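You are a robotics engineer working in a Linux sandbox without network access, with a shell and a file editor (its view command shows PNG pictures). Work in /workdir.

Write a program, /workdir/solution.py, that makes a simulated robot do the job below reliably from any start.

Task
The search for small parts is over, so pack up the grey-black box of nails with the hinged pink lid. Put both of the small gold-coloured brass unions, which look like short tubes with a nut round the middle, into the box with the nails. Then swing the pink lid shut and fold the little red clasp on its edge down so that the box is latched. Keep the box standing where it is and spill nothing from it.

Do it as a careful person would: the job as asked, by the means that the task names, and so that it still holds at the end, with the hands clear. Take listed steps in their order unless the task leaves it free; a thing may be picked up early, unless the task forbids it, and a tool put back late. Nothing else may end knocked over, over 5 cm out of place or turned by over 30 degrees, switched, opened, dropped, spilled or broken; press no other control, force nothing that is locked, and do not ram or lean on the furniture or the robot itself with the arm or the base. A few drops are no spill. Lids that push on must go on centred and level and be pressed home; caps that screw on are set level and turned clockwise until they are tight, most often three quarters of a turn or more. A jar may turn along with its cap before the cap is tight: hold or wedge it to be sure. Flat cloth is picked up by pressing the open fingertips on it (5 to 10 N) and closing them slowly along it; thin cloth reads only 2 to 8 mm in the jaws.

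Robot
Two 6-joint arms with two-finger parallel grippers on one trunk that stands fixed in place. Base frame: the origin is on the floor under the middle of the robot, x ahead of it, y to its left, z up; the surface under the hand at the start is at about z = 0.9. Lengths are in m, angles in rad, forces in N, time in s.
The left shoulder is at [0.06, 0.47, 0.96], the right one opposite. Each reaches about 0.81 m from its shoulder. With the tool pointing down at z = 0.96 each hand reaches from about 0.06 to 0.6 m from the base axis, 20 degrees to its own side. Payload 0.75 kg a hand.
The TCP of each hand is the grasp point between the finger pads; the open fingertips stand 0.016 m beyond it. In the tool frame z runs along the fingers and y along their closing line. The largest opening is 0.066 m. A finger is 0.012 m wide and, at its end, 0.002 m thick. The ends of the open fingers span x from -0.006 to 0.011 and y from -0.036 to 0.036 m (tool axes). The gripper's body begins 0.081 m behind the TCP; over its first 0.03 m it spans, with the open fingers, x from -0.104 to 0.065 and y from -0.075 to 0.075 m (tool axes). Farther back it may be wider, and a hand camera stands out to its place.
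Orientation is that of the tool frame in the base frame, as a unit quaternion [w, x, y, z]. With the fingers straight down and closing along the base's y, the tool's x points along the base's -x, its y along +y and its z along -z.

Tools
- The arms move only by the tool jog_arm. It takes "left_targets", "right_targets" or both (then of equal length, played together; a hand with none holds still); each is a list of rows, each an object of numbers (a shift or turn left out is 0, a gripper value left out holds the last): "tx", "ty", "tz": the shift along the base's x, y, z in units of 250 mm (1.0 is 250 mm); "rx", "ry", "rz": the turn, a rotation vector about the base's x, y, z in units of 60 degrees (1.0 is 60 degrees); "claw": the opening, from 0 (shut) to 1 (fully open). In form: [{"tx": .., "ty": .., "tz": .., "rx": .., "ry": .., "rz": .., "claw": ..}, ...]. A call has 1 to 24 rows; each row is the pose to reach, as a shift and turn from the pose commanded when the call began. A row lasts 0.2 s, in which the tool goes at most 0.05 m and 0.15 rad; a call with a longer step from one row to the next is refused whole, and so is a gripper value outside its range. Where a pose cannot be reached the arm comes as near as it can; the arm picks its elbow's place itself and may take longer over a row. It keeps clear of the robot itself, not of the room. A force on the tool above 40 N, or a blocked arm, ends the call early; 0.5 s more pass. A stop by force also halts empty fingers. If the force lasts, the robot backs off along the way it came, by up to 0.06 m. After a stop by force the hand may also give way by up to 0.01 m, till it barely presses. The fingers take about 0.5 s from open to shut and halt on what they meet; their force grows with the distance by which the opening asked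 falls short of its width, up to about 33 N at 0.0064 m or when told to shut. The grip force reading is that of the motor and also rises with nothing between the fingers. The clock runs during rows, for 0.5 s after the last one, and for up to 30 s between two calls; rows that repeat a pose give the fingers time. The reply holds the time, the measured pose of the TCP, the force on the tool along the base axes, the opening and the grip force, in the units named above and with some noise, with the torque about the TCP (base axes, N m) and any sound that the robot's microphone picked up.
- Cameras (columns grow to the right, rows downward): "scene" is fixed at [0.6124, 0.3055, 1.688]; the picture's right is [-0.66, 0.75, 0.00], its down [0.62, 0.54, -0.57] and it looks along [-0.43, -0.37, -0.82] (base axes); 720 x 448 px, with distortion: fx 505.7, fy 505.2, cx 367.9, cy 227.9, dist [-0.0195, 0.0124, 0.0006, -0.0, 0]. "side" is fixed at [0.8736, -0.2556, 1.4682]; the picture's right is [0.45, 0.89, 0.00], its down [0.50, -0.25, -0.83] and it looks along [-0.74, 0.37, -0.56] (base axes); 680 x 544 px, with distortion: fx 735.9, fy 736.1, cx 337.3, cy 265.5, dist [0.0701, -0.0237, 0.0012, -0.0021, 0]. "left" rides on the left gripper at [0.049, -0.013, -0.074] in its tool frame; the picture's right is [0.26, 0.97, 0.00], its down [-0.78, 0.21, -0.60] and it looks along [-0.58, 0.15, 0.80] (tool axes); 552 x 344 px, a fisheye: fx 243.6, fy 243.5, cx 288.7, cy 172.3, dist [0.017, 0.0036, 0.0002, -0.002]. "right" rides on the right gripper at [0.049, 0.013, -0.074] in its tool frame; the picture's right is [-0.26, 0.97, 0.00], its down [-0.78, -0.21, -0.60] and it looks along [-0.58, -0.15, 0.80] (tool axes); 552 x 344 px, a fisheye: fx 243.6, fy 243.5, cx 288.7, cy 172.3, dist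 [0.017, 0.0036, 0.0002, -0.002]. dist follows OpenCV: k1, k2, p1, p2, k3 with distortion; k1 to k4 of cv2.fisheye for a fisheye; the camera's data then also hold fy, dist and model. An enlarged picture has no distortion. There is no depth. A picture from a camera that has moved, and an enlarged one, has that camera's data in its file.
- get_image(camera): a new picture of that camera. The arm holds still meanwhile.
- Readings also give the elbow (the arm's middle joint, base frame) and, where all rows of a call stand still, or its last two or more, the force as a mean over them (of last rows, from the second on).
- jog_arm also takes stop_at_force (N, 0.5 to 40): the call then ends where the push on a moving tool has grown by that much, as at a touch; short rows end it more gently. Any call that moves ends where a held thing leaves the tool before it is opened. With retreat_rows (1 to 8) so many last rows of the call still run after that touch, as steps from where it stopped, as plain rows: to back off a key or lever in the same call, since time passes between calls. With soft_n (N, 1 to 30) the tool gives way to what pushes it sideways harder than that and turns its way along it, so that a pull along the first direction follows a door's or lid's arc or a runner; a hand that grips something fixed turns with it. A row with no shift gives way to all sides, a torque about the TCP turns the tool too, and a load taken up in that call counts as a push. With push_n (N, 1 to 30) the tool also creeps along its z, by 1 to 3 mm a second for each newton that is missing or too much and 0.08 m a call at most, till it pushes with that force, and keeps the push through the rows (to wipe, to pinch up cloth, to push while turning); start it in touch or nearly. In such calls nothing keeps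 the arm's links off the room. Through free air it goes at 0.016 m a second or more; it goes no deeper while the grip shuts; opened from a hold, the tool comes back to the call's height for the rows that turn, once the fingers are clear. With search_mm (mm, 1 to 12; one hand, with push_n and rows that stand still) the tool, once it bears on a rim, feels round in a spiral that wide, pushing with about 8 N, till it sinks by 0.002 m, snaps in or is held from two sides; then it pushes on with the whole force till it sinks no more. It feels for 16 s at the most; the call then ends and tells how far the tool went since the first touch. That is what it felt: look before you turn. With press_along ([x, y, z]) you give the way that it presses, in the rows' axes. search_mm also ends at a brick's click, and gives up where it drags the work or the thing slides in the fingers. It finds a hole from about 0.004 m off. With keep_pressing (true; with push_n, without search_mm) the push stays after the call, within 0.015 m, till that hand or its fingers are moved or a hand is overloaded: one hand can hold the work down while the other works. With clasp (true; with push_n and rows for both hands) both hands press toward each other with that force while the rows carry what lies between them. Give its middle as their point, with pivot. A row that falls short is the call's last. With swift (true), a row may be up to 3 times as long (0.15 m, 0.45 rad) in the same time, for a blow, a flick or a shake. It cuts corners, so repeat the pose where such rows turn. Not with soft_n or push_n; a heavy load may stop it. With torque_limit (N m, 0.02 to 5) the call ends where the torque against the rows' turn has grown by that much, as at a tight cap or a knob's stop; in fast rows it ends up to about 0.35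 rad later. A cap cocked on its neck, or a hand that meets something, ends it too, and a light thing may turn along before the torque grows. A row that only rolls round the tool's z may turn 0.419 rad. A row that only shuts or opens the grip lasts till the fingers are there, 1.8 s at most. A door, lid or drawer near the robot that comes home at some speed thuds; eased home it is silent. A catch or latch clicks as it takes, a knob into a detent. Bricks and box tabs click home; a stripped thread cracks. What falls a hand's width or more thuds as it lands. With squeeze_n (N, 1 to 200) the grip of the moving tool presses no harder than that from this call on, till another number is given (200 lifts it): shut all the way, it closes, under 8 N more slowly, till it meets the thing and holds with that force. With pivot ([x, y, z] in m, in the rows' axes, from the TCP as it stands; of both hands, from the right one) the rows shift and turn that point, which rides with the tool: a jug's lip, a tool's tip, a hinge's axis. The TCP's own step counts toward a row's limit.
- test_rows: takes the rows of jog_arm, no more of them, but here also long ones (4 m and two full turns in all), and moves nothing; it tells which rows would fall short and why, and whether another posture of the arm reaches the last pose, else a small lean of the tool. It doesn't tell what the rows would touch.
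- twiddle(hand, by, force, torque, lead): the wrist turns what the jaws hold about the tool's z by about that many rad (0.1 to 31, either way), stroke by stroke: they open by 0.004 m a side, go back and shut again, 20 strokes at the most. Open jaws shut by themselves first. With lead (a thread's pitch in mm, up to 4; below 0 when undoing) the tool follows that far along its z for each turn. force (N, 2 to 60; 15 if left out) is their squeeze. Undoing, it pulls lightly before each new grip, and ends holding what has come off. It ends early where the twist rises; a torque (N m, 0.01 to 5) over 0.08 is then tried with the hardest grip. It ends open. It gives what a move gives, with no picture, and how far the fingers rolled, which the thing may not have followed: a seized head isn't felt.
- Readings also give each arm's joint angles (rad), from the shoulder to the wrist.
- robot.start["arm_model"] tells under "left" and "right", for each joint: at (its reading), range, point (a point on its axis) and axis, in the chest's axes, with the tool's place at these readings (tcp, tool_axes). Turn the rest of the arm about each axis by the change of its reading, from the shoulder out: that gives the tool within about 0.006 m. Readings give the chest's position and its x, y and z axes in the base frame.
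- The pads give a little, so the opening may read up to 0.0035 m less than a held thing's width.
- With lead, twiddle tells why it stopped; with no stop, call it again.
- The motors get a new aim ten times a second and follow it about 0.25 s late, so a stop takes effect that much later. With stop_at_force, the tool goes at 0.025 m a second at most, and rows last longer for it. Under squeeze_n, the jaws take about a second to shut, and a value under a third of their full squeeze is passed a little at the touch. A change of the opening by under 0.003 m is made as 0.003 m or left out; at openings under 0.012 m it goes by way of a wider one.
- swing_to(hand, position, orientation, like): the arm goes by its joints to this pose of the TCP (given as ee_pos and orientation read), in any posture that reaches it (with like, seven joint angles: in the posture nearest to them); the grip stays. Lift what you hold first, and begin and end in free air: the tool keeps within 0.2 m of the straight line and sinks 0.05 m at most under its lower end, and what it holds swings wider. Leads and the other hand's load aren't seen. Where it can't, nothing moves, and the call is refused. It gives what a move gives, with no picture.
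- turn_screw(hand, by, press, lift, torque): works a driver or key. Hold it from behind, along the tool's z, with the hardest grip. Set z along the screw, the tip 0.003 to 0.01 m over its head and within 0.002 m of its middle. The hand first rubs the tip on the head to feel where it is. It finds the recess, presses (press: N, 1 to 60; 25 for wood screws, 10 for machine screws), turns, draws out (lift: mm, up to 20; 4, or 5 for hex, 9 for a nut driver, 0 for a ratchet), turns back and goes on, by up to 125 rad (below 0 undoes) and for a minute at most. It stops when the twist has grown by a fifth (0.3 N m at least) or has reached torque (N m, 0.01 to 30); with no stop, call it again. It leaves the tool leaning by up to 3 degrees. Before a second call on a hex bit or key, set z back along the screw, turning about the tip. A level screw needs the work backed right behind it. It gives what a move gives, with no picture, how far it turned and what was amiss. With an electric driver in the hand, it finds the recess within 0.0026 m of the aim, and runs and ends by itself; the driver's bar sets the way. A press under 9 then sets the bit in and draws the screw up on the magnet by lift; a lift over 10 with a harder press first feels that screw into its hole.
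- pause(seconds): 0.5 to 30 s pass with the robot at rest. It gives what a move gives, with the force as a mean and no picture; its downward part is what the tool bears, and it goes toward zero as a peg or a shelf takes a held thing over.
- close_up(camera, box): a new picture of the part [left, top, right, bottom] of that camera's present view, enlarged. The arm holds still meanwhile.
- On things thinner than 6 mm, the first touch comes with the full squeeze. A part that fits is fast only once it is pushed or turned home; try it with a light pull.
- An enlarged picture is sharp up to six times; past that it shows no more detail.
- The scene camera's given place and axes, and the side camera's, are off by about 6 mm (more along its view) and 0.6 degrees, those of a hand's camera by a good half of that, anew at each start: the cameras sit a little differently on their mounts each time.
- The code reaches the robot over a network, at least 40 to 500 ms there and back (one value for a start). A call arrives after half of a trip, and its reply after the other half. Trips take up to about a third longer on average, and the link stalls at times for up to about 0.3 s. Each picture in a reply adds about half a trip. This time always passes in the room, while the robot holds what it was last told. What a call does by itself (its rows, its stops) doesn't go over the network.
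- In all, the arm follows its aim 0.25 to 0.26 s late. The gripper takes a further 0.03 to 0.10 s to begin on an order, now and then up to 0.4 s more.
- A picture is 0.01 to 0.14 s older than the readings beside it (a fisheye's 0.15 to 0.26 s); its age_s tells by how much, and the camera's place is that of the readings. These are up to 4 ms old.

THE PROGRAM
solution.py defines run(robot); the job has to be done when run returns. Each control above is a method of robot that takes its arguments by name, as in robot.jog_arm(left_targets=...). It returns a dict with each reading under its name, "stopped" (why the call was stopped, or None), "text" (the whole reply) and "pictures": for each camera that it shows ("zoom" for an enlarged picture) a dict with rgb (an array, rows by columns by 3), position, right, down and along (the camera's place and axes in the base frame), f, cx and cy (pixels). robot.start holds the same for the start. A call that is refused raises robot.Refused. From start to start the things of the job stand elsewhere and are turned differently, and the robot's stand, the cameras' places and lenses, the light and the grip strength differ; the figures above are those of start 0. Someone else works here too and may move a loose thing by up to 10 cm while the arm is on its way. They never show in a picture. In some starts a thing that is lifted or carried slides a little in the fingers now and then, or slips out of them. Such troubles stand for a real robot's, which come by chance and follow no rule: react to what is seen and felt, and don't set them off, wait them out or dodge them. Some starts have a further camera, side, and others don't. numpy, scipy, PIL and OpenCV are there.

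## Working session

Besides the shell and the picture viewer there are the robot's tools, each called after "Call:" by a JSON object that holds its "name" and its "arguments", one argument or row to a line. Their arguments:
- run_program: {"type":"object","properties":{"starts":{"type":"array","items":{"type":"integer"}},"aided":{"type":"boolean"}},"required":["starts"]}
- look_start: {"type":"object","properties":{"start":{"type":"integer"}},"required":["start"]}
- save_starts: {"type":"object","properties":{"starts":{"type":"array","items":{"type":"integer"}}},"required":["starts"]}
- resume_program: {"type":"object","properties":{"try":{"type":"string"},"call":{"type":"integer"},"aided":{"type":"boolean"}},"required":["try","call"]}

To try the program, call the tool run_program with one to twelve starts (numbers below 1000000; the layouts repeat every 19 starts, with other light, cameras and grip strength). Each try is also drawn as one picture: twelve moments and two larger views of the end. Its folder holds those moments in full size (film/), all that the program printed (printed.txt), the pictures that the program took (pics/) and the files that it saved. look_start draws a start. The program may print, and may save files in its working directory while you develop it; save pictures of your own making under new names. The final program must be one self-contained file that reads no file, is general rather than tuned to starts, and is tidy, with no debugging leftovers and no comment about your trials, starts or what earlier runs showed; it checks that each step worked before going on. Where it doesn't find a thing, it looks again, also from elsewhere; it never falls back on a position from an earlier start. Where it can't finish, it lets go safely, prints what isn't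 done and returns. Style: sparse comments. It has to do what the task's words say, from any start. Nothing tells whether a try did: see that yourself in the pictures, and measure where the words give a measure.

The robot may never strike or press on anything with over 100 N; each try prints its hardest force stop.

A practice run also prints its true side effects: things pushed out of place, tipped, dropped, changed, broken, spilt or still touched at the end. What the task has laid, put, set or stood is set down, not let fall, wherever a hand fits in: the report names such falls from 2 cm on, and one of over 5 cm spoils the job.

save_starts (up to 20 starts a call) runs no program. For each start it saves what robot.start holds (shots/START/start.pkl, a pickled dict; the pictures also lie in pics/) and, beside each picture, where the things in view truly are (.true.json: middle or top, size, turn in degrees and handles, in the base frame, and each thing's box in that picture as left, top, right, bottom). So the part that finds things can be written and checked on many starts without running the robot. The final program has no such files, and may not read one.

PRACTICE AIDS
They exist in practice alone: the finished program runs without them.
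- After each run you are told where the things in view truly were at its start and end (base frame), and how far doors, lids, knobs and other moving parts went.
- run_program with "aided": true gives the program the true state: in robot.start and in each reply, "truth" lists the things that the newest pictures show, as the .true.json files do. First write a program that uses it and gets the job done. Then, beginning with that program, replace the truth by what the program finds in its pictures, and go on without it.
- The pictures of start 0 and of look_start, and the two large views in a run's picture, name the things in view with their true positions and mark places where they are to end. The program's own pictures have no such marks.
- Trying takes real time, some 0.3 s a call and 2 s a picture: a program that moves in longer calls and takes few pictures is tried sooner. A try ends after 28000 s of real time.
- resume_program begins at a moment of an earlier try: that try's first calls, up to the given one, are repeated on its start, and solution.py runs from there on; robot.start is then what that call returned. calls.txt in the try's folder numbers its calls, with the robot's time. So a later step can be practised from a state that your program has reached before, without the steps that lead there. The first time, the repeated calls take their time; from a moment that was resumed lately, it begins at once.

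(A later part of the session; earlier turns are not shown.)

```bash
cd /workdir && ls && wc -l src/* && cat mk.sh && cat src/a_core.py
```

```text
dev
mk.sh
mont.py
pics
runs
shots
solution.py
src
src_bak1
start0
summ.py
v
  416 src/a_core.py
  264 src/b_arm.py
  484 src/c_job.py
 1164 total
#!/bin/bash
cd /workdir; (cat src/a_core.py src/b_arm.py src/c_job.py; echo "VERBOSE=${1:-0}"; cat dev/dbg.py $2 dev/wrap.py) > solution.py; python3 -c "import ast;ast.parse(open('solution.py').read())"
"""Packs the two brass unions into the nail box, shuts its lid and latches the clasp."""
import itertools
from collections import namedtuple

import cv2
import numpy as np
from scipy.ndimage import map_coordinates
from scipy.spatial import cKDTree
from scipy.spatial.transform import Rotation

X, Y, UP = np.eye(3)
BENCH = 0.9

# Box frame: origin on the bench under the middle of the box, x toward the hinge.
BODY = np.array([0.0446, 0.1025, 0.034])
HINGE = np.array([0.046, 0.0, 0.035])
CLASP = np.array([-0.0445, 0.0, 0.044])
LID_TOP, LID_OPEN = 0.048, np.radians(166)
UNION_LENGTH, UNION_WIDTH = 0.024, 0.013
CARRY_HEIGHT, RELEASE_HEIGHT = 0.048, 0.02

# Hand poses are those of the point between the fingertips, TIP in the tool frame.
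TIP = np.array([0.004, 0.0, 0.016])
MAX_OPENING, FULL_SQUEEZE = 0.066, 200
CREEP = 0.003  # step per row while touching the box; a jolt would shake its contents about
FRICTION_LAG = np.array([0.0025, 0.0185, 0.006, 0.003, 0.0035, 0.002])

Spot = namedtuple("Spot", "middle axis doubt")
Fit = namedtuple("Fit", "score good visible shift spread")


class Trouble(Exception):
    pass


def unit(v):
    v = np.asarray(v, float)
    return v / np.linalg.norm(v, axis=-1, keepdims=True)


def rot(v):
    return cv2.Rodrigues(np.asarray(v, float))[0]


def rotvec(R):
    return Rotation.from_matrix(R).as_rotvec()


def frame(z, y):
    z = unit(z)
    y = unit(y - z * np.dot(y, z))
    return np.column_stack([np.cross(y, z), y, z])


def between(a, b, step, turn=0.1):
    """Poses from a (left out) to b."""
    shift, spin = b[0] - a[0], rotvec(b[1] @ a[1].T)
    n = int(max(np.linalg.norm(shift) / step, np.linalg.norm(spin) / turn)) + 1
    return [(a[0] + shift * i / n, rot(spin * i / n) @ a[1]) for i in range(1, n + 1)]


# ---------------------------------------------------------------- shapes

def rounded(half_x, half_y, radius, z, shift=0.0):
    angle = (np.arange(4)[:, None] + np.linspace(0, 1, 6)) * np.pi / 2
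    x = np.array([[1], [-1], [-1], [1]]) * (half_x - radius) + radius * np.cos(angle)
    y = np.array([[1], [1], [-1], [-1]]) * (half_y - radius) + radius * np.sin(angle)
    return np.column_stack([x.ravel() + shift, y.ravel(), np.full(x.size, z)])


def swung(points, angle):
    return (points - HINGE) @ rot(Y * angle).T + HINGE


def outline(points, eye):
    """Samples of a convex body's silhouette, with their tangents and outward directions."""
    middle = points.mean(0)
    local = (points - eye) @ frame(middle - eye, unit([0.1, 1, 0.2]))
    hull = points[cv2.convexHull((1000 * local[:, :2] / local[:, 2:]).astype(np.float32), returnPoints=False).ravel()]
    sides = np.roll(hull, -1, 0) - hull
    ends = np.r_[0, np.cumsum(np.linalg.norm(sides, axis=1))]
    along = np.arange(0.002, ends[-1], 0.004)
    k = np.searchsorted(ends, along) - 1
    samples = hull[k] + unit(sides[k]) * (along - ends[k])[:, None]
    return np.stack([samples, unit(sides[k]), unit(samples - middle)])


def box_edges(eye, lid_angle):
    lid = np.vstack([rounded(0.044, 0.103, 0.0123, 0.0368, 0.0012), rounded(0.044, 0.103, 0.0123, 0.0468, 0.0012),
                     rounded(0.0428, 0.1018, 0.0111, 0.048, 0.0012)])
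    lid = outline(swung(lid, lid_angle), eye)
    if lid_angle == 0:
        return lid
    rim = outline(rounded(BODY[0], BODY[1], 0.0125, BODY[2]), eye)
    return np.concatenate([lid[:, lid[0, :, 0] > HINGE[0] + 0.01], rim[:, rim[0, :, 0] < HINGE[0] - 0.01]], 1)


def finger_edges(opening):
    """The edges of both fingertips as the hand camera sees them, measured from TIP."""
    back, across = np.linspace(0.002, 0.03, 14), np.linspace(0.0015, 0.0085, 6)
    lines = [([0.0049, 0.0016, 0], [0.204, 0.425, -1], [1, 1, 0.6], back),
             ([-0.0051, 0, 0], [-0.357, 0.099, -1], [-1, -1, 0], back),
             ([-0.0051, 0, 0], X, [0, -1, 1], across)]
    rows = [(start + Y * opening / 2 + t * np.array(way), unit(way), unit(out))
            for start, way, out, steps in lines for t in steps]
    one = np.array(rows).transpose(1, 0, 2)
    return np.concatenate([one, one * [1, -1, 1]], 1)


def finger_points(opening, grow=0.0):
    """Points on the outside of each finger, measured from TIP."""
    back = np.array([0, 0.004, 0.009, 0.015, 0.022, 0.03, 0.04, 0.05, 0.062, 0.074])
    knots = [0, 0.035, 0.05, 0.074]
    low = np.interp(back, knots, [-0.005, -0.018, -0.024, -0.028]) - grow
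    high = np.interp(back, knots, [0.005, 0.012, 0.022, 0.032]) + grow
    outer = np.interp(back, knots, [0.0016, 0.017, 0.022, 0.023]) + grow
    one = np.vstack([np.column_stack([x, opening / 2 + y, grow - back])
                     for x in (low, high) for y in (0 * back - grow, outer)])
    return one, one * [1, -1, 1]


PALM = np.array([[x, side * y, z] for side in (1, -1) for z in (-0.092, -0.127)
                 for x, y in ((-0.108, 0.03), (-0.07, 0.03), (-0.03, 0.04), (-0.024, 0.075), (0.028, 0.075), (0.035, 0.04))]
                + [[x, side * 0.025, z] for side in (1, 0, -1) for x, z in ((0.045, -0.08), (0.066, -0.092), (0.06, -0.115))])


def union_points(spot):
    around = 0.005 * np.vstack([np.eye(3), -np.eye(3)])
    return np.vstack([spot.middle + along * spot.axis + around for along in (-0.008, 0.008)])


def gap_to(points, low, high):
    outside = np.maximum(low - points, points - high)
    return (np.linalg.norm(np.maximum(outside, 0), axis=1) + np.minimum(outside.max(1), 0)).min()


def gap_to_lid(points, lid_angle):
    shut = swung(points, -lid_angle)
    return min(gap_to(shut, [-0.044, -0.103, 0.036], [0.046, 0.103, 0.048]),
               gap_to(shut, [-0.067, -0.013, 0.03], [-0.044, 0.013, 0.046]))


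def gap_to_box(points, lid_angle):
    return min(gap_to(points, BODY * [-1, -1, 0], BODY), gap_to_lid(points, lid_angle))


def gap_to_walls(points, lid_angle):
    quarter = np.column_stack([np.abs(points[:, :2]), points[:, 2]])
    return min(gap_to(quarter, [BODY[0] - 0.004, 0, 0], BODY), gap_to(quarter, [0, BODY[1] - 0.005, 0], BODY),
               gap_to_lid(points, lid_angle))


# ---------------------------------------------------------------- seeing

class View:
    def __init__(self, picture):
        self.rgb = picture["rgb"].astype(np.float32)
        self.p = np.array(picture["position"], float)
        axes = np.column_stack([picture["right"], picture["down"], picture["along"]])
        self.R = Rotation.from_matrix(axes).as_matrix()
        self.f = np.array([picture["f"], picture.get("fy", picture["f"])], float)
        self.c = np.array([picture["cx"], picture["cy"]], float)
        self.fisheye = picture.get("model") == "fisheye"
        self.dist = np.array(picture.get("dist", np.zeros(5)), float)
        rows, columns = np.indices(self.rgb.shape[:2])
        black_rim = (np.hypot(columns - self.c[0], rows - self.c[1]) > self.f[0]) & (self.rgb.max(2) < 6)
        self.hidden = cv2.dilate((black_rim & self.fisheye).astype(np.uint8), np.ones((11, 11), np.uint8))

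    def pixels(self, local):
        x, y, z = np.moveaxis(local, -1, 0)
        d = self.dist
        if self.fisheye:
            r = np.hypot(x, y) + 1e-12
            t = np.arctan2(r, z)
            k = t * np.polyval([d[3], d[2], d[1], d[0], 1], t * t) / r
            return np.stack([x * k, y * k], -1) * self.f + self.c
        x, y = x / np.maximum(z, 1e-3), y / np.maximum(z, 1e-3)
        r2 = np.minimum(x * x + y * y, 1.5)
        k = np.polyval([d[4], d[1], d[0], 1], r2)
        return np.stack([x * k + 2 * d[2] * x * y + d[3] * (r2 + 2 * x * x),
                         y * k + 2 * d[3] * x * y + d[2] * (r2 + 2 * y * y)], -1) * self.f + self.c

    def project(self, points):
        return self.pixels((points - self.p) @ self.R)

    def rays(self, uv):
        K = np.array([[self.f[0], 0, self.c[0]], [0, self.f[1], self.c[1]], [0, 0, 1]])
        undo = cv2.fisheye.undistortPoints if self.fisheye else cv2.undistortPoints
        xy = undo(np.array(uv, float).reshape(-1, 1, 2), K, self.dist).reshape(-1, 2)
        return unit(np.column_stack([xy, np.ones(len(xy))])) @ self.R.T

    def colours(self, blur):
        return np.moveaxis(cv2.GaussianBlur(self.rgb, (0, 0), blur), -1, 0)

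    def pink(self):
        r, g, b = self.colours(1)
        return (r > 150) & ((r - g > 0.07 * r) | (r > 245)) & (r - g < 0.5 * r) & (np.abs(g - b) < 0.12 * r)

    def gold(self):
        r, g, b = self.colours(0.7)
        warm = (r + g) / 2
        return ((warm - b > 0.26 * warm + 6) & (g > 0.65 * r) & (g < 1.1 * r)).astype(np.uint8)

    def share(self, mask, points):
        """The part of these points, among those in sight, that falls on the mask."""
        uv = self.project(points)
        in_sight = sample(self.hidden, uv, 0, 1) == 0
        return sample(mask.astype(np.uint8), uv, 0)[in_sight].sum() / (in_sight.sum() + 3)

    def bright_red(self):
        return (3 * self.rgb[..., 0] - self.rgb[..., 1] - self.rgb[..., 2]) / 8

    def dark(self):
        return -self.rgb.mean(2) / 2.5


def sample(image, uv, order=1, outside=0.0):
    return map_coordinates(image, [uv[..., 1], uv[..., 0]], order=order, cval=outside)


class EdgeFit:
    """Finds the camera's pose from a model's edges, as a shift and turn from a guess."""

    def __init__(self, view, image, edges, p, R, spread):
        self.view, self.edges, self.p, self.R, self.prior = view, edges, p, R, np.linalg.inv(spread)
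        self.image = cv2.GaussianBlur(image, (0, 0), 0.7)

    def pixels(self, points, d):
        return self.view.pixels((points - self.p - d[:3]) @ (rot(d[3:]) @ self.R))

    def lines(self, d):
        points, along, out = self.edges(self.p + d[:3])
        uv = self.pixels(points, d)
        tangent = unit(self.pixels(points + 1e-4 * along, d) - uv)
        normal = tangent[:, ::-1] * [1, -1]
        normal *= np.sign(np.sum((self.pixels(points + 1e-4 * out, d) - uv) * normal, 1))[:, None]
        return points, uv, tangent, normal

    def misses(self, points, uv, normal, d):
        """How far each edge lies from uv, in pixels, and how that changes with the pose."""
        miss = [np.sum((self.pixels(points, d + e) - uv) * normal, 1) for e in 1e-5 * np.eye(7, 6, -1)]
        return miss[0], (np.array(miss[1:]) - miss[0]).T / 1e-5

    def guesses(self):
        """Random search from coarse to fine, for poses that put the edges on steps in the picture."""
        points, uv, _, normal = (a[::2] for a in self.lines(np.zeros(6)))
        J = self.misses(points, uv, normal, np.zeros(6))[1]
        rng, seeds = np.random.default_rng(0), np.zeros((1, 6))
        for blur, stride, keep in ((5, np.inf, 64), (4, 4, 40), (3, 4, 24), (2.5, 2.5, 12), (2, 2, 8), (1.5, 1, 5)):
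            root = np.linalg.cholesky(np.linalg.inv(J.T @ J / len(J) / stride ** 2 + self.prior))
            d = seeds[:, None] + np.linspace(0, 2, 4000 // len(seeds))[:, None] ** 0.4 * (
                rng.standard_normal((len(seeds), 4000 // len(seeds), 6)) @ root.T)
            flat = d.reshape(-1, 6)
            uv = self.view.pixels((points - self.p - flat[:, None, :3]) @ (Rotation.from_rotvec(flat[:, 3:]).as_matrix() @ self.R))
            slopes = np.gradient(blur * cv2.GaussianBlur(self.image, (0, 0), blur))
            gy, gx = (sample(g * (self.view.hidden == 0), uv, 0) for g in slopes)
            score = np.clip(-gx * normal[:, 0] - gy * normal[:, 1], -2, 8).sum(1) - np.sum(flat @ self.prior * flat, 1)
            if len(seeds) > 1:
                winners = score.reshape(d.shape[:2]).argmax(1) + np.arange(len(seeds)) * d.shape[1]
                flat, score = flat[winners], score[winners]
            seeds = flat[np.argsort(-score)[:keep]]
        return seeds

    def measure(self, d, reach):
        points, uv, tangent, normal = self.lines(d)
        steps = np.arange(-reach - 1, reach + 1.1, 0.5)
        across = uv[:, None] + steps[:, None] * normal[:, None]
        profile = sum(sample(self.image, across + k * tangent[:, None]) for k in (-1.5, 0, 1.5)) / 3
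        hidden = sample(self.view.hidden, across, 0, 1) > 0
        drop = -np.gradient(profile, 0.5, axis=1) * ~hidden
        k = 1 + np.argmax((drop * np.exp(-0.5 * (steps / (reach + 1)) ** 2))[:, 1:-1], 1)
        a, b, c = (drop[np.arange(len(k)), k + i] for i in (-1, 0, 1))
        offset = steps[k] + 0.5 * np.clip(0.5 * (a - c) / np.minimum(a - 2 * b + c, -1e-6), -1, 1)
        visible = ~hidden[:, len(steps) // 2]
        ok = visible & (b > 1)
        return points[ok], (uv + offset[:, None] * normal)[ok], normal[ok], b[ok], visible.sum()

    def refine(self, d):
        for reach in (7, 5, 3, 3, 2, 2):
            points, uv, normal, strength, visible = self.measure(d, reach)
            noise = np.hypot(0.5, 0.0004 * self.view.f[0] / np.linalg.norm(points - self.p, axis=1))
            scale = np.maximum(noise, reach / 3)
            for _ in range(3):
                miss, J = self.misses(points, uv, normal, d)
                weight = 0.25 / (1 + (miss / scale) ** 2) ** 2 / scale ** 2
                H = J.T @ (J * weight[:, None]) + self.prior
                d = d - np.linalg.solve(H, J.T @ (weight * miss) + self.prior @ d)
        miss = np.abs(miss) / (1.6 * noise)
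        score = np.sum(np.minimum(strength, 8) / (1 + miss ** 4)) - 2 * d @ self.prior @ d
        return Fit(score, np.sum(miss < 1), visible, d, np.linalg.inv(H))

    def best(self):
        return max((self.refine(d) for d in self.guesses()), key=lambda fit: fit.score)


class Belief:
    """Kalman filter over each arm's joint offsets and camera mount, and the pose of the box."""

    ARM = [0.015, 0.025, 0.03, 0.035, 0.045, 0.045] + [0.004] * 3 + [0.007] * 3

    def __init__(self):
        self.x = np.r_[np.zeros(26), BENCH, 0.0]
        self.P = np.diag(np.square(self.ARM * 2 + [0, 0, 0.004, 0]))

    def box(self, x=None):
        x = self.x if x is None else x
        return x[24:27], rot(UP * x[27])

    def to_base(self, points):
        p, R = self.box()
        return p + np.asarray(points, float) @ R.T

    def to_box(self, points):
        p, R = self.box()
        return (points - p) @ R

    def loosen(self, where, by):
        self.P[where, where] += np.square(by)

    def box_may_have_moved(self, by):
        self.loosen([24, 25, 27], [by, by, 6 * by])

    def put_box(self, x, y, yaw):
        self.x[[24, 25, 27]] = x, y, yaw
        self.box_may_have_moved(0.01)

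    def doubt_arm(self, first):
        self.loosen(first + np.arange(6), 0.5 * np.array(self.ARM[:6]))

    def slopes(self, function):
        here = function(self.x)
        return np.array([(function(self.x + e) - here) / 1e-5 for e in 1e-5 * np.eye(len(self.x))]).T

    def learn(self, miss, noise):
        """Takes in that the number miss(x) is zero, within this noise."""
        a = self.slopes(miss)
        gain = self.P @ a / (a @ self.P @ a + noise ** 2)
        self.x, self.P = self.x - gain * miss(self.x), self.P - np.outer(gain, a @ self.P)

    def fit(self, view, image, edges, camera, slack, least, share=0.78):
        """Fits the edges from camera(x), the camera's pose in their frame, and learns from a good fit."""
        p, R = camera(self.x)

        def shift(x):
            p2, R2 = camera(x)
            return np.r_[p2 - p, rotvec(R2 @ R.T)]

        A = self.slopes(shift)
        known = A @ self.P @ A.T
        spread = known + np.diag(np.square(np.repeat(slack, 3)))
        _, good, visible, d, after = EdgeFit(view, image, edges, p, R, spread).best()
        if good < max(least, share * visible) or d @ np.linalg.solve(spread, d) > 40:
            return False
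        wanted = known @ np.linalg.solve(spread, d)
        for _ in range(2):
            self.x = self.x + self.P @ A.T @ np.linalg.solve(known, wanted - shift(self.x))
        gain = self.P @ A.T @ np.linalg.inv(spread)
        self.P = self.P - gain @ (spread - after) @ gain.T
        return True


def locate_box(views, bench, lid_angle):
    """Rough x, y and yaw of the box, from the pink of its lid and the rust of its nails."""
    cell, half = 0.004, 42
    grid = np.stack(np.meshgrid(np.arange(0, 0.85, cell), np.arange(-0.7, 0.7, cell), indexing="ij"), -1)
    pink, rust = np.zeros((2,) + grid.shape[:2], np.float32)
    for view in views:
        (r, g, b), is_pink = view.colours(1), view.pink()
        is_rust = (r > b + 2) & (r > g) & (r > 70) & ~is_pink
        for layer, mask, z in ((pink, is_pink, 0.045), (rust, is_rust, 0.018)):
            uv = view.project(np.dstack([grid, np.full(grid.shape[:2], bench + z)]))
            layer += sample(mask.astype(np.float32), uv)
    patch = np.stack(np.mgrid[-half:half + 1, -half:half + 1], -1) * cell
    lid_x = swung(UP * 0.042, lid_angle)[0]
    best = (0, None)
    for yaw in np.radians(np.arange(-180, 180, 3)):
        u, v = np.moveaxis(patch @ rot(UP * yaw)[:2, :2], -1, 0)
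        off_lid = np.maximum(np.abs(u - lid_x) - 0.044, np.abs(v) - 0.103)
        lid, body = off_lid < 0, (np.abs(u) < 0.04) & (np.abs(v) < 0.1)
        shape = lid - 0.5 * (~lid & (off_lid < 0.02))
        score = (cv2.matchTemplate(np.minimum(pink, 1.2), shape.astype(np.float32), cv2.TM_CCORR) / lid.sum()
                 + 0.2 * cv2.matchTemplate(np.minimum(rust, 1), body.astype(np.float32), cv2.TM_CCORR) / body.sum())
        i, j = np.unravel_index(score.argmax(), score.shape)
        if score[i, j] > max(best[0], 0.4):
            best = (score[i, j], (*grid[i + half, j + half], yaw))
    return best[1]


def gold_spots(view, height):
    """Union-sized patches of brass, taken to lie at this height."""
    r, g, b = view.colours(0.7)
    warm = (r + g) / 2
    joined = cv2.morphologyEx(view.gold(), cv2.MORPH_CLOSE, np.ones((5, 5), np.uint8))
    count, labels, stats, centres = cv2.connectedComponentsWithStats(joined)
    spots = []
    for k in range(1, count):
        ray = view.rays(centres[k])[0]
        if ray[2] > -0.35 or stats[k, 4] < 10:
            continue
        depth = (height - view.p[2]) / ray[2]
        area = stats[k, 4] * (depth / view.f[0]) ** 2
        if not 6e-5 < area < 5e-4:
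            continue
        patch = labels == k
        richness = np.percentile(1 - b[patch] / warm[patch], 80)
        rays = view.rays(np.argwhere(patch)[:, ::-1])
        flat = rays * (depth / (rays @ ray))[:, None] - ray * depth
        _, sizes, axes = np.linalg.svd(flat - flat.mean(0), full_matrices=False)
        length, width = sizes[:2] * np.sqrt(12 / len(flat))
        if richness > 0.4 and 0.01 < length < 0.034 and 0.005 < width < 0.02:
            size = 2 * int(0.012 * view.f[0] / depth) + 3
            around = (cv2.dilate(patch.astype(np.uint8), np.ones((size, size), np.uint8)) > 0) & ~patch
            doubt = 10 * max(0, 0.55 - richness) + 3 * np.mean(g[around] > 130) + abs(np.log(area / 2.5e-4))
            spots.append(Spot(view.p + ray * depth, unit(np.cross(np.cross(ray, axes[0]), UP)), doubt))
    return spots
```

```bash
cd /workdir && cat src/b_arm.py
```

```text
# ---------------------------------------------------------------- moving

class Arm:
    """One arm's kinematics and readings, and the pose that it was last told."""

    def __init__(self, start, side, belief):
        self.side, self.belief = side, belief
        self.first = 0 if side == "left" else 12
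        model = start["arm_model"][side]
        chest, origin = np.array(start["chest axes"], float).T, np.array(start["chest position"], float)
        self.joints = [i for i, axis in enumerate(model["axis"]) if np.linalg.norm(axis) > 0.5]
        self.zero, self.limits, points, axes = (
            np.array(model[key], float)[self.joints] for key in ("at", "range", "point", "axis"))
        self.points, self.axes = points @ chest.T + origin, unit(axes @ chest.T)
        self.tool = Rotation.from_matrix(chest @ np.array(model["tool_axes"], float).T).as_matrix()
        self.tip = chest @ model["tcp"] + origin + self.tool @ TIP
        self.base, self.shoulder = self.points[0], self.points[1]
        self.read(start)
        self.aim, self.told, self.claw = self.q, self.chain(self.q)[:2], 1.0
        self.lens = View(start["pictures"][side])
        self.lens.hidden[:15] = 1
        self.mount = (self.lens.p - self.told[0]) @ self.told[1], self.told[1].T @ self.lens.R
        self.hide_fingers(self.lens, MAX_OPENING, 0.004)

    def read(self, reply):
        self.q = np.array(reply[self.side + "_joint angles"], float)[self.joints]
        self.opening = reply[self.side + "_grip_width"]
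        self.force = np.array(reply[self.side + "_force"], float)

    def chain(self, q):
        R, t, points, axes = np.eye(3), np.zeros(3), [], []
        for point, axis, angle in zip(self.points, self.axes, q - self.zero):
            points.append(R @ point + t)
            axes.append(R @ axis)
            R = R @ rot(axis * angle)
            t = points[-1] - R @ point
        return R @ self.tip + t, R @ self.tool, np.array(points), np.array(axes)

    def pose(self, q=None, x=None):
        x = self.belief.x if x is None else x
        return self.chain((self.q if q is None else q) + x[self.first:self.first + 6])[:2]

    def camera_on_hand(self, x):
        error = x[self.first + 6:self.first + 12]
        return self.mount[0] + error[:3], rot(error[3:]) @ self.mount[1]

    def camera(self, x):
        (p, R), (cp, cR) = self.pose(x=x), self.camera_on_hand(x)
        return p + R @ cp, R @ cR

    def hide_fingers(self, view, opening, margin):
        view.p, view.R = self.camera_on_hand(self.belief.x)
        for points in finger_points(opening, margin):
            uv = view.project(points)
            below = uv * [1, 0] + [0, len(view.hidden)]
            cv2.fillConvexPoly(view.hidden, cv2.convexHull(np.vstack([uv, below]).astype(np.int32)), 1)

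    def unseen(self, points, p, R):
        """The part of these points that the camera would miss from this pose of the open hand."""
        return sample(self.lens.hidden, self.lens.project((points - p) @ R), 0, 1).mean()

    def solve(self, p, R, q=None):
        """Joint readings that put the fingertips at this pose, or None if that is out of easy reach."""
        offsets, fresh = self.belief.x[self.first:self.first + 6], q is None
        if fresh:
            q = self.zero.copy()
            old, new = self.points[4] - self.base, p - 0.216 * R[:, 2] - self.base
            q[0] += np.arctan2(np.cross(old, new)[2], old[:2] @ new[:2]) * self.axes[0, 2]
            q[1:] = 0.1, 1.3, 0, 1.4, 0
            _, R0, _, axes = self.chain(q)
            q[5] = np.arctan2(np.cross(R0[:, 0], R[:, 0]) @ axes[5], R0[:, 0] @ R[:, 0])
        q = q + offsets
        for _ in range(25):
            p0, R0, points, axes = self.chain(q)
            miss = np.r_[p - p0, cv2.Rodrigues(R @ R0.T)[0].ravel()]
            if np.abs(miss).max() < 1e-4:
                q = q - offsets
                if fresh:
                    q[5] = (q[5] + np.pi) % (2 * np.pi) - np.pi
                inside = np.all((q > self.limits[:, 0] + 0.07) & (q < self.limits[:, 1] - 0.07))
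                return q if inside and q[2] > 0.6 and q[4] > 0.2 else None
            J = np.vstack([np.cross(axes, p0 - points).T, axes.T])
            step = J.T @ np.linalg.solve(J @ J.T + 1e-5 * np.eye(6), miss)
            q = q + step * min(1, 0.5 / np.abs(step).max())
        return None

    def strain(self, poses):
        """How awkward the worst of these poses is; infinite if the arm cannot pass through them."""
        q, worst = None, 0.0
        for p, R in poses:
            q = self.solve(p, R, q)
            if q is None or q[2] < 0.7 or q[4] < 0.3 or abs(q[5]) > 2.85:
                return np.inf
            worst = max(worst, 4 * max(0, 1.05 - q[2]) + 2 * max(0, 0.6 - q[4]) + 0.1 * abs(q[5]))
        return worst

    def path(self, poses, step, turn=0.1):
        """Joint readings along straight lines through these poses."""
        path, last = [self.q], self.pose()
        for pose in poses:
            for p, R in between(last, pose, step, turn):
                q = self.solve(p, R, path[-1])
                if q is not None:
                    path.append(q)
            last = pose
        if np.linalg.norm(self.pose(path[-1])[0] - last[0]) > 0.002:
            raise Trouble(f"the {self.side} arm cannot reach a pose that it needs")
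        return path[1:] or path

    def aims(self, path):
        """Leads each joint by the lag that its friction causes."""
        aims, last, way = [], self.q, np.zeros(6)
        for q in path:
            moves = np.abs(q - last) > 0.002
            way, last = np.where(moves, np.sign(q - last), way), np.where(moves, q, last)
            aims.append(q + way * FRICTION_LAG)
        return aims

    def assume(self, aim):
        self.aim, self.told = aim, self.chain(aim)[:2]

    def row(self, pose, claw):
        shift = (pose[0] - pose[1] @ TIP - self.told[0] + self.told[1] @ TIP) / 0.25
        spin = rotvec(pose[1] @ self.told[1].T) / (np.pi / 3)
        return dict(zip(("tx", "ty", "tz", "rx", "ry", "rz", "claw"), map(float, (*shift, *spin, claw))))


class Body:
    """The robot: its calls, its pictures and the belief that they build up."""

    def __init__(self, robot):
        self.robot, self.belief = robot, Belief()
        self.arms = [Arm(robot.start, side, self.belief) for side in ("left", "right")]
        self.fixed = [name for name in ("scene", "side") if name in robot.start["pictures"]]
        self.lid_angle, self.lid_touched, self.heard = LID_OPEN, False, ""

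    @property
    def bench(self):
        return self.belief.x[26]

    def take(self, reply):
        for arm in self.arms:
            arm.read(reply)
        self.heard += "".join(line for line in reply["text"].split("\n") if line.startswith("heard"))
        return reply

    def drive(self, aims, hold=1, claws=None, **options):
        """Plays lists of joint aims, one list an arm. Returns False if the robot stopped early."""
        poses = {arm: [arm.told] + [arm.chain(q)[:2] for q in qs] for arm, qs in aims.items()}
        rows = []
        for i in range(max(map(len, aims.values()))):
            parts = {arm: between(ps[min(i, len(ps) - 1)], ps[min(i + 1, len(ps) - 1)], 0.042, 0.13)
                     for arm, ps in poses.items()}
            for k in range(max(map(len, parts.values()))):
                rows.append({arm: (ps[min(k, len(ps) - 1)], claws[i] / MAX_OPENING if claws else arm.claw) for arm, ps in parts.items()})
        rows += rows[-1:] * hold
        for i in range(0, len(rows), 22):
            part = rows[i:i + 22]
            reply = self.take(self.robot.jog_arm(
                **{arm.side + "_targets": [arm.row(*row[arm]) for row in part] for arm in aims}, **options))
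            for arm in aims:
                arm.aim, (arm.told, arm.claw) = aims[arm][-1], part[-1][arm]
                if reply["stopped"]:
                    arm.assume(arm.q)
            if reply["stopped"]:
                return False
        return True

    def follow(self, paths, free=True, **options):
        aims = {arm: arm.aims(path) for arm, path in paths.items()}
        if not self.drive(aims, **options):
            return False
        if free:
            for arm, path in paths.items():
                arm.assume(arm.aim + 0.8 * (arm.q - path[-1]))
        return True

    def move(self, arm, poses, step=0.015, tolerance=None, **options):
        if not self.follow({arm: arm.path(poses, step)}, **options):
            return False
        for _ in range(4 if tolerance else 0):
            if np.linalg.norm(arm.pose()[0] - poses[-1][0]) < tolerance:
                break
            if not self.follow({arm: arm.path(poses[-1:], 0.005)}, **options):
                return False
        return True

    def overhead(self, arm, p, R):
        """A path to this pose that keeps well over everything on the bench."""
        level = self.bench + 0.11
        p0, R0 = arm.pose()
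        path = arm.path([(p0 + UP * (level - p0[2]), R0)], 0.02) if p0[2] < level - 0.02 else [arm.q]
        above = p + UP * max(0, level - p[2])
        q0, q1 = path[-1], arm.solve(above, R)
        if q1 is None:
            raise Trouble(f"the {arm.side} arm cannot reach a pose that it needs")
        p0 = arm.pose(q0)[0]
        n = int(max(np.linalg.norm(above - p0) / 0.025, np.abs(q1 - q0).max() / 0.1)) + 1
        for s in np.arange(1, n + 1) / n:
            q = q0 + s * (q1 - q0)
            straight = arm.solve(p0 + s * (above - p0), arm.pose(q)[1], q)
            path.append(q if straight is None else straight)
        return path

    def travel(self, arm, p, R, opening=None, tolerance=0.004):
        path = self.overhead(arm, p, R)
        if opening is not None:
            arm.claw = opening / MAX_OPENING
        if not (self.follow({arm: path}) and self.move(arm, [(p, R)], tolerance=tolerance)):
            raise Trouble(f"the {arm.side} arm was stopped on its way")

    def grip(self, arm, opening, squeeze=FULL_SQUEEZE):
        arm.claw = min(1.0, opening / MAX_OPENING)
        rows = [arm.row(arm.told, arm.claw)] * 3
        self.take(self.robot.jog_arm(**{arm.side + "_targets": rows}, squeeze_n=squeeze))

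    def ease(self, arm, aim):
        n = int(np.linalg.norm(arm.chain(aim)[0] - arm.told[0]) / CREEP) + 1
        return self.drive({arm: list(np.linspace(arm.aim, aim, n + 1)[1:])})

    def press(self, arm, depth):
        """Lowers the aim of a hand that already bears on something."""
        p, R = arm.pose(arm.aim)
        aim = arm.solve(p - depth * UP, R, arm.aim)
        return aim is None or self.ease(arm, aim)

    def park(self, *arms):
        paths = {}
        for arm in arms:
            p = np.array([arm.base[0] + 0.22, 0.85 * arm.base[1], self.bench + 0.2])
            if np.linalg.norm(arm.pose()[0] - p) > 0.04:
                paths[arm] = self.overhead(arm, p, frame(-UP, Y))
        if paths and not self.follow(paths):
            raise Trouble("an arm was stopped on its way back")

    def picture(self, name):
        return View(self.robot.get_image(camera=name)["pictures"][name])

    def look(self, arm, least=30, share=0.78):
        """A hand camera's picture, which also refines the belief; tells whether the box was found in it."""
        view, belief = self.picture(arm.side), self.belief
        if arm.opening > MAX_OPENING - 0.002:
            edges = finger_edges(arm.opening)
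            belief.fit(view, view.dark(), lambda eye: edges, arm.camera_on_hand, (0.0005, 0.001), 35)
        arm.hide_fingers(view, arm.opening, 0.002)
        view.p, view.R = arm.camera(belief.x)
        top = np.array(list(itertools.product(np.linspace(-0.03, 0.03, 7), np.linspace(-0.08, 0.08, 17), [LID_TOP])))
        if self.lid_touched:
            light = view.colours(2)[0] > 160
            match, angle = max((view.share(light, belief.to_base(swung(top, a))), a) for a in (0, LID_OPEN))
            if match > 0.6:
                self.lid_angle = angle

        def camera(x):
            (p, R), (box_p, box_R) = arm.camera(x), belief.box(x)
            return (p - box_p) @ box_R, box_R.T @ R

        belief.loosen(np.arange(6) + arm.first, 0.0007)
        found = belief.fit(view, view.bright_red(), lambda eye: box_edges(eye, self.lid_angle),
                           camera, (0.0006, 0.002), least, share)
        view.p, view.R = arm.camera(belief.x)
        return view, found
```

```bash
cd /workdir && sed -n 1,330p src/c_job.py
```

```text
# ---------------------------------------------------------------- the job

def cheapest(options, extra_cost):
    """The option with the lowest total, from (cost, option) pairs; extra_cost is slow and never negative."""
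    best, lowest = None, np.inf
    for cost, option in sorted(options, key=lambda pair: pair[0]):
        if cost >= lowest:
            break
        cost += extra_cost(option)
        if cost < lowest:
            best, lowest = option, cost
    return best, lowest


def leaning(arm, p, yaw, tilt):
    """A hand that points down, tilted away from its shoulder; at yaw 0 its camera faces the shoulder."""
    sideways = unit(np.cross(UP, p - arm.base))
    return rot(-sideways * tilt) @ frame(-UP, rot(UP * yaw) @ sideways)


def tip_height(R, opening):
    """How high the point between the fingertips is when their lowest corner touches down."""
    return 0.005 * abs(R[2, 0]) + opening / 2 * abs(R[2, 1])


class Job(Body):
    def __init__(self, robot):
        super().__init__(robot)
        self.inside, self.delivered = [], 0
        self.taken_from = self.load = None

    def crowding(self, poses, opening, load=(), gap=gap_to_box):
        """Cost of the hand's nearness to the bench and the box; infinite if it would touch."""
        worst, parts = 0.0, (np.vstack([*finger_points(opening), *load]), PALM)
        for p, R in poses:
            fingers, palm = (self.belief.to_box(p + points @ R.T) for points in parts)
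            room = min(gap(fingers, self.lid_angle), gap_to_box(palm, self.lid_angle) - 0.006, palm[:, 2].min() - 0.018)
            if room < 0.003:
                return np.inf
            worst = max(worst, 100 * (0.014 - room))
        return worst

    def nearest_arm(self, p):
        return min(self.arms, key=lambda arm: np.linalg.norm(arm.shoulder - p))

    def other(self, arm):
        return self.arms[arm is self.arms[0]]

    def in_box(self, p, margin=0.0):
        return np.all(np.abs(self.belief.to_box(p)[:2]) < BODY[:2] - margin)

    # Finding things

    def viewpoint(self, arm, targets, distance, closing=None, wanted=None):
        """A pose that points the hand at one of the targets, with the wanted points in sight."""
        options = []
        for target, yaw, tilt in itertools.product(targets, np.radians(range(-135, 136, 15)), np.radians(range(0, 51, 5))):
            R = leaning(arm, target, yaw, tilt)
            off = 0.1 * abs(yaw) if closing is None else 2 * (1 - R[:, 1] @ closing)
            options.append((tilt + off, (target - distance * R[:, 2], R)))

        def extra_cost(pose):
            cost = arm.strain([pose])
            if cost < np.inf:
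                cost += self.crowding([pose], MAX_OPENING) + (0 if wanted is None else 6 * arm.unseen(wanted, *pose))
            return cost

        return cheapest(options, extra_cost)[0]

    def find_box(self, views=()):
        views = list(views) + [self.picture(name) for name in self.fixed]
        for angle in (self.lid_angle, LID_OPEN):
            found = locate_box(views, self.bench, angle)
            if found is not None:
                x, y, yaw = found
                if angle == 0 and np.cos(yaw - self.belief.x[27]) < 0:
                    yaw += np.pi
                self.belief.put_box(x, y, yaw)
                return True
        return False

    def study_box(self, arm, distance=0.14, closing=Y):
        """Looks at the box from above, and searches for it anew if it is not where it was."""
        self.park(self.other(arm))
        belief = self.belief
        for attempt in range(5):
            wanted = box_edges(0.3 * UP, self.lid_angle)[0]
            if self.lid_angle == 0:
                wanted = np.vstack([wanted] + [CLASP + [-0.02, 0, -0.015]] * 40)
            targets = belief.to_base([[x, y, 0.03] for x in (-0.03, -0.01, 0.01) for y in (-0.015, 0.015)])
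            pose = self.viewpoint(arm, targets, distance + 0.015 * attempt, belief.box()[1] @ closing, belief.to_base(wanted))
            if pose is not None:
                self.travel(arm, *pose, None if self.holds(arm) else MAX_OPENING, tolerance=None)
                view, found = self.look(arm, 80)
                if found:
                    return view
            if attempt % 2:
                self.park(arm)
                self.find_box()
                belief.doubt_arm(arm.first)
            else:
                belief.box_may_have_moved(0.008)
        raise Trouble(f"the {arm.side} hand's camera cannot make out the box")

    def survey(self):
        """Finds the box, and calibrates both arms on it."""
        self.park(*self.arms)
        found = self.find_box([View(self.robot.start["pictures"][name]) for name in self.fixed])
        for arm in self.arms:
            pose = not found and self.viewpoint(arm, [np.array([0.4, 0.3 * arm.base[1], self.bench])], 0.22, Y)
            if pose:
                self.travel(arm, *pose, MAX_OPENING, tolerance=None)
                view = self.picture(arm.side)
                self.park(arm)
                found = self.find_box([view])
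        if not found:
            raise Trouble("the box was not found")
        for arm in self.arms:
            self.study_box(arm, 0.19)
            self.study_box(arm, 0.13, np.sign(arm.base[1]) * X)

    def count_inside(self, arm):
        """Finds the unions in the box as dense patches of brass on a millimetre grid over the nails."""
        view, self.inside = self.study_box(arm), []
        points = self.belief.to_base(np.mgrid[-42:43, -100:101, 18:19].reshape(3, -1).T / 1000)
        points = points[sample(view.gold(), view.project(points), 0) > 0]
        while len(points):
            patch = max(cKDTree(points).query_ball_point(points, 0.01), key=len)
            if len(patch) < 60:
                break
            self.inside.append(points[patch].mean(0))
            points = points[np.linalg.norm(points - self.inside[-1], axis=1) > 0.014]

    def loose_spots(self, view, doubt):
        spots = [s for s in gold_spots(view, self.bench + 0.006) if s.doubt < doubt and not self.in_box(s.middle)]
        return [s for s in spots if np.linalg.norm(s.middle - self.belief.box()[0]) < 0.5]

    def leads(self):
        """Places where a union may lie: first by the fixed cameras, then by a sweep with the hands."""
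        self.park(*self.arms)
        spots = [s for name in self.fixed for s in self.loose_spots(self.picture(name), 3)]
        yield from sorted(spots, key=lambda s: s.doubt + 3 * np.linalg.norm(s.middle - self.belief.box()[0]))
        for y, x in itertools.product((0.17, -0.17, 0, 0.33, -0.33), (-0.05, 0.11)):
            target = self.belief.box()[0] + [x, y, 0]
            arm = self.nearest_arm(target)
            pose = self.viewpoint(arm, [target], 0.2, Y)
            if pose is not None:
                self.park(self.other(arm))
                self.travel(arm, *pose, MAX_OPENING, tolerance=None)
                yield from self.loose_spots(self.look(arm)[0], 2)

    def spot_near(self, arm, p, within):
        spots = [s for s in self.loose_spots(self.look(arm)[0], 2.5) if np.linalg.norm(s.middle - p) < within]
        return min(spots, key=lambda s: np.linalg.norm(s.middle - p) + 0.01 * s.doubt, default=None)

    def find_union(self):
        tried = []
        for lead in self.leads():
            arm = self.nearest_arm(lead.middle)
            pose = self.viewpoint(arm, [lead.middle], 0.11)
            if pose is None or any(np.linalg.norm(lead.middle - p) < 0.015 for p in tried):
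                continue
            tried.append(lead.middle)
            self.park(self.other(arm))
            self.travel(arm, *pose, MAX_OPENING, tolerance=None)
            spot = self.spot_near(arm, lead.middle, 0.14)
            if spot is not None and spot.doubt < 1.5:
                return spot
        return None

    # The unions

    def grasp_poses(self, spot, R):
        z = R[:, 2]
        p = spot.middle + 0.0045 * z / -z[2]
        p[2] = self.bench + tip_height(R, 0.024)
        return (p + z * (self.bench + CARRY_HEIGHT - p[2]) / z[2], R), (p, R)

    def plan_grasp(self, spot, current=None):
        options = []
        for arm, quarter, skew, tilt, lean, spare in itertools.product(
                self.arms, range(4), (0, 0.2, -0.2), np.radians(range(-45, 21, 5)), (0, 0.12, -0.12), (0.022, 0.012)):
            R = frame(-UP, rot(UP * (quarter * np.pi / 2 + skew)) @ spot.axis) @ rot(Y * tilt) @ rot(X * lean)
            lengthwise = quarter % 2 == 0
            cost = tilt ** 2 + 0.7 * lengthwise + 1.5 * abs(skew) + 4 * abs(lean) + 60 * (0.022 - spare)
            if current is not None:
                cost += 0.5 * np.linalg.norm(R - current.pose()[1]) if arm is current else 1.5
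            if np.linalg.norm(spot.middle - 0.216 * R[:, 2] - arm.shoulder) < 0.575:
                options.append((cost, (arm, R, spare + (UNION_LENGTH if lengthwise else UNION_WIDTH))))

        def extra_cost(option):
            arm, R, opening = option
            hover, low = self.grasp_poses(spot, R)
            cost = self.crowding([hover] + between(hover, low, 0.02), opening)
            return cost + arm.strain([hover, low]) if cost < np.inf else cost

        return cheapest(options, extra_cost)[0]

    def pick(self, spot):
        """Returns the arm that holds the union, or None."""
        arm = None
        for _ in range(4):
            plan = self.plan_grasp(spot, arm)
            if plan is None:
                raise Trouble("a union lies where no hand can take it")
            arm, R, opening = plan
            self.park(self.other(arm))
            hover = self.grasp_poses(spot, R)[0]
            self.travel(arm, *hover, opening)
            before, spot = spot, self.spot_near(arm, spot.middle, 0.14)
            if spot is None:
                return None
            if np.linalg.norm(spot.middle - before.middle) < 0.008 and abs(spot.axis @ before.axis) > 0.97:
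                break
        else:
            return None
        hover, low = self.taken_from = self.grasp_poses(spot, R)
        self.load = (union_points(spot) - low[0]) @ R
        near = (low[0] + 0.36 * (hover[0] - low[0]), R)
        if self.move(arm, [hover, near], 0.01, 0.002) and self.touch_down(arm, low):
            self.grip(arm, 0)
            if self.holds(arm):
                height = tip_height(R, arm.opening)
                self.belief.learn(lambda x: arm.pose(x=x)[0][2] - height - x[26], 0.0012)
                if self.move(arm, [hover], 0.008, 0.004) and self.holds(arm):
                    return arm
        self.let_go(arm, opening)
        self.belief.doubt_arm(arm.first)
        self.count_inside(arm)
        return None

    def touch_down(self, arm, pose):
        """Sets the fingertips lightly on the bench. False if they meet something well above it."""
        going = self.move(arm, [pose], 0.004, free=False)
        for _ in range(4):
            if not going or arm.force[2] > 9.5:
                break
            going = self.press(arm, 0.003)
        return going and arm.pose()[0][2] - pose[0][2] < 0.008

    def holds(self, arm):
        return arm.claw == 0 and 0.004 < arm.opening < UNION_LENGTH + 0.005

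    def let_go(self, arm, opening):
        self.grip(arm, opening)
        p, R = arm.pose()
        rise, way = self.bench + CARRY_HEIGHT + 0.01 - p[2], UP if self.in_box(p) else -R[:, 2]
        if rise > 0:
            self.move(arm, [(p + way * rise / way[2], R)], 0.01)

    def plan_drop(self, arm):
        """A low way from here into the box that passes beside the lid."""
        (p0, R0), belief = arm.pose(), self.belief
        x0, y0, _ = belief.to_box(p0)
        beside = np.sign(y0) * (BODY[1] + 0.045)
        routes = ((0, []), (0.2, [[0, beside, CARRY_HEIGHT]]),
                  (0.4, [[x0, beside, CARRY_HEIGHT], [0, beside, CARRY_HEIGHT]]),
                  (5, [[x0, y0, 0.09], [0, 0, 0.09]]))
        options = []
        # The nails lie lowest along the front wall, and other small parts lie in the middle of the box.
        for x, y in itertools.product((-0.024, -0.02, -0.015), (-0.079, -0.073, -0.056, -0.051, -0.046, 0.073)):
            p = belief.to_base([x, y, RELEASE_HEIGHT])
            taken = sum(max(0, 0.023 - np.linalg.norm((p - q)[:2])) for q in self.inside)
            for yaw, tilt in itertools.product(np.radians(range(-150, 151, 15)), np.radians(range(0, 41, 5))):
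                R = leaning(arm, p, yaw, tilt)
                cost = 1000 * taken + 4 * (y > 0) + 130 * x - 50 * abs(y) + tilt ** 2 + 0.5 * np.linalg.norm(R - R0)
                options += [(cost + detour, (p + UP * tip_height(R, arm.opening), R, vias)) for detour, vias in routes]

        def poses(option):
            p, R, vias = option
            points = [belief.to_base(via) for via in vias] + [p + UP * (self.bench + CARRY_HEIGHT - p[2])]
            spin = rotvec(R @ R0.T) / len(points)
            return [(point, rot(spin * (i + 1)) @ R0) for i, point in enumerate(points)] + [(p, R)]

        def extra_cost(option):
            way = [(p0, R0)] + poses(option)
            if arm.strain(way[-1:]) == np.inf:
                return np.inf
            way = [pose for a, b in zip(way, way[1:]) for pose in between(a, b, 0.02, 0.3)]
            cost = self.crowding(way, arm.opening + 0.008, self.load, gap_to_walls)
            return cost + arm.strain([(p0, R0)] + way) if cost < np.inf else cost

        option = cheapest(options, extra_cost)[0]
        return option and poses(option)

    def lower(self, arm, p, R):
        if self.move(arm, [(p, R)], 0.004, free=False):
            short = arm.pose()[0][2] - p[2]
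            if 0.002 < short < 0.008:
                self.press(arm, short)

    def deliver(self, arm):
        belief, width = self.belief, arm.opening
        for checked in (False, True):
            way = self.plan_drop(arm)
            if way is None:
                raise Trouble("there is no way to carry a union into the box")
            place, R = belief.to_box(way[-1][0]), way[-1][1]
            if not (self.move(arm, way[:-1], 0.015, 0.004) and self.holds(arm)):
                break
            if self.look(arm, 10, 0.55)[1] or checked:
                self.lower(arm, belief.to_base(place), R)
                break
            self.study_box(arm)
        self.delivered += bool(self.in_box(arm.pose()[0], 0.012))
        self.let_go(arm, width + 0.006)

    def pack(self):
        for _ in range(10):
            if min(len(self.inside), self.delivered) >= 2:
                return
            spot = self.find_union()
            if spot is None:
                break
            arm = self.pick(spot)
            if arm is not None:
                self.deliver(arm)
                self.count_inside(arm)
        if len(self.inside) < 2 and (spot is not None or self.delivered < 2):
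            raise Trouble(f"only {len(self.inside)} of the two unions got into the box")

    # The lid

    def lid_sweep(self, side, dip, swing, flip):
        """Poses and openings that take one end of the lid loosely between the fingers and carry it over."""
        box_R = self.belief.box()[1]
        inward = rot(UP * swing * side) @ (-side * Y)
        z, raised = inward * np.cos(dip) - UP * np.sin(dip), inward * np.sin(dip) + UP * np.cos(dip)
        level = side * np.cross(raised, z)
```

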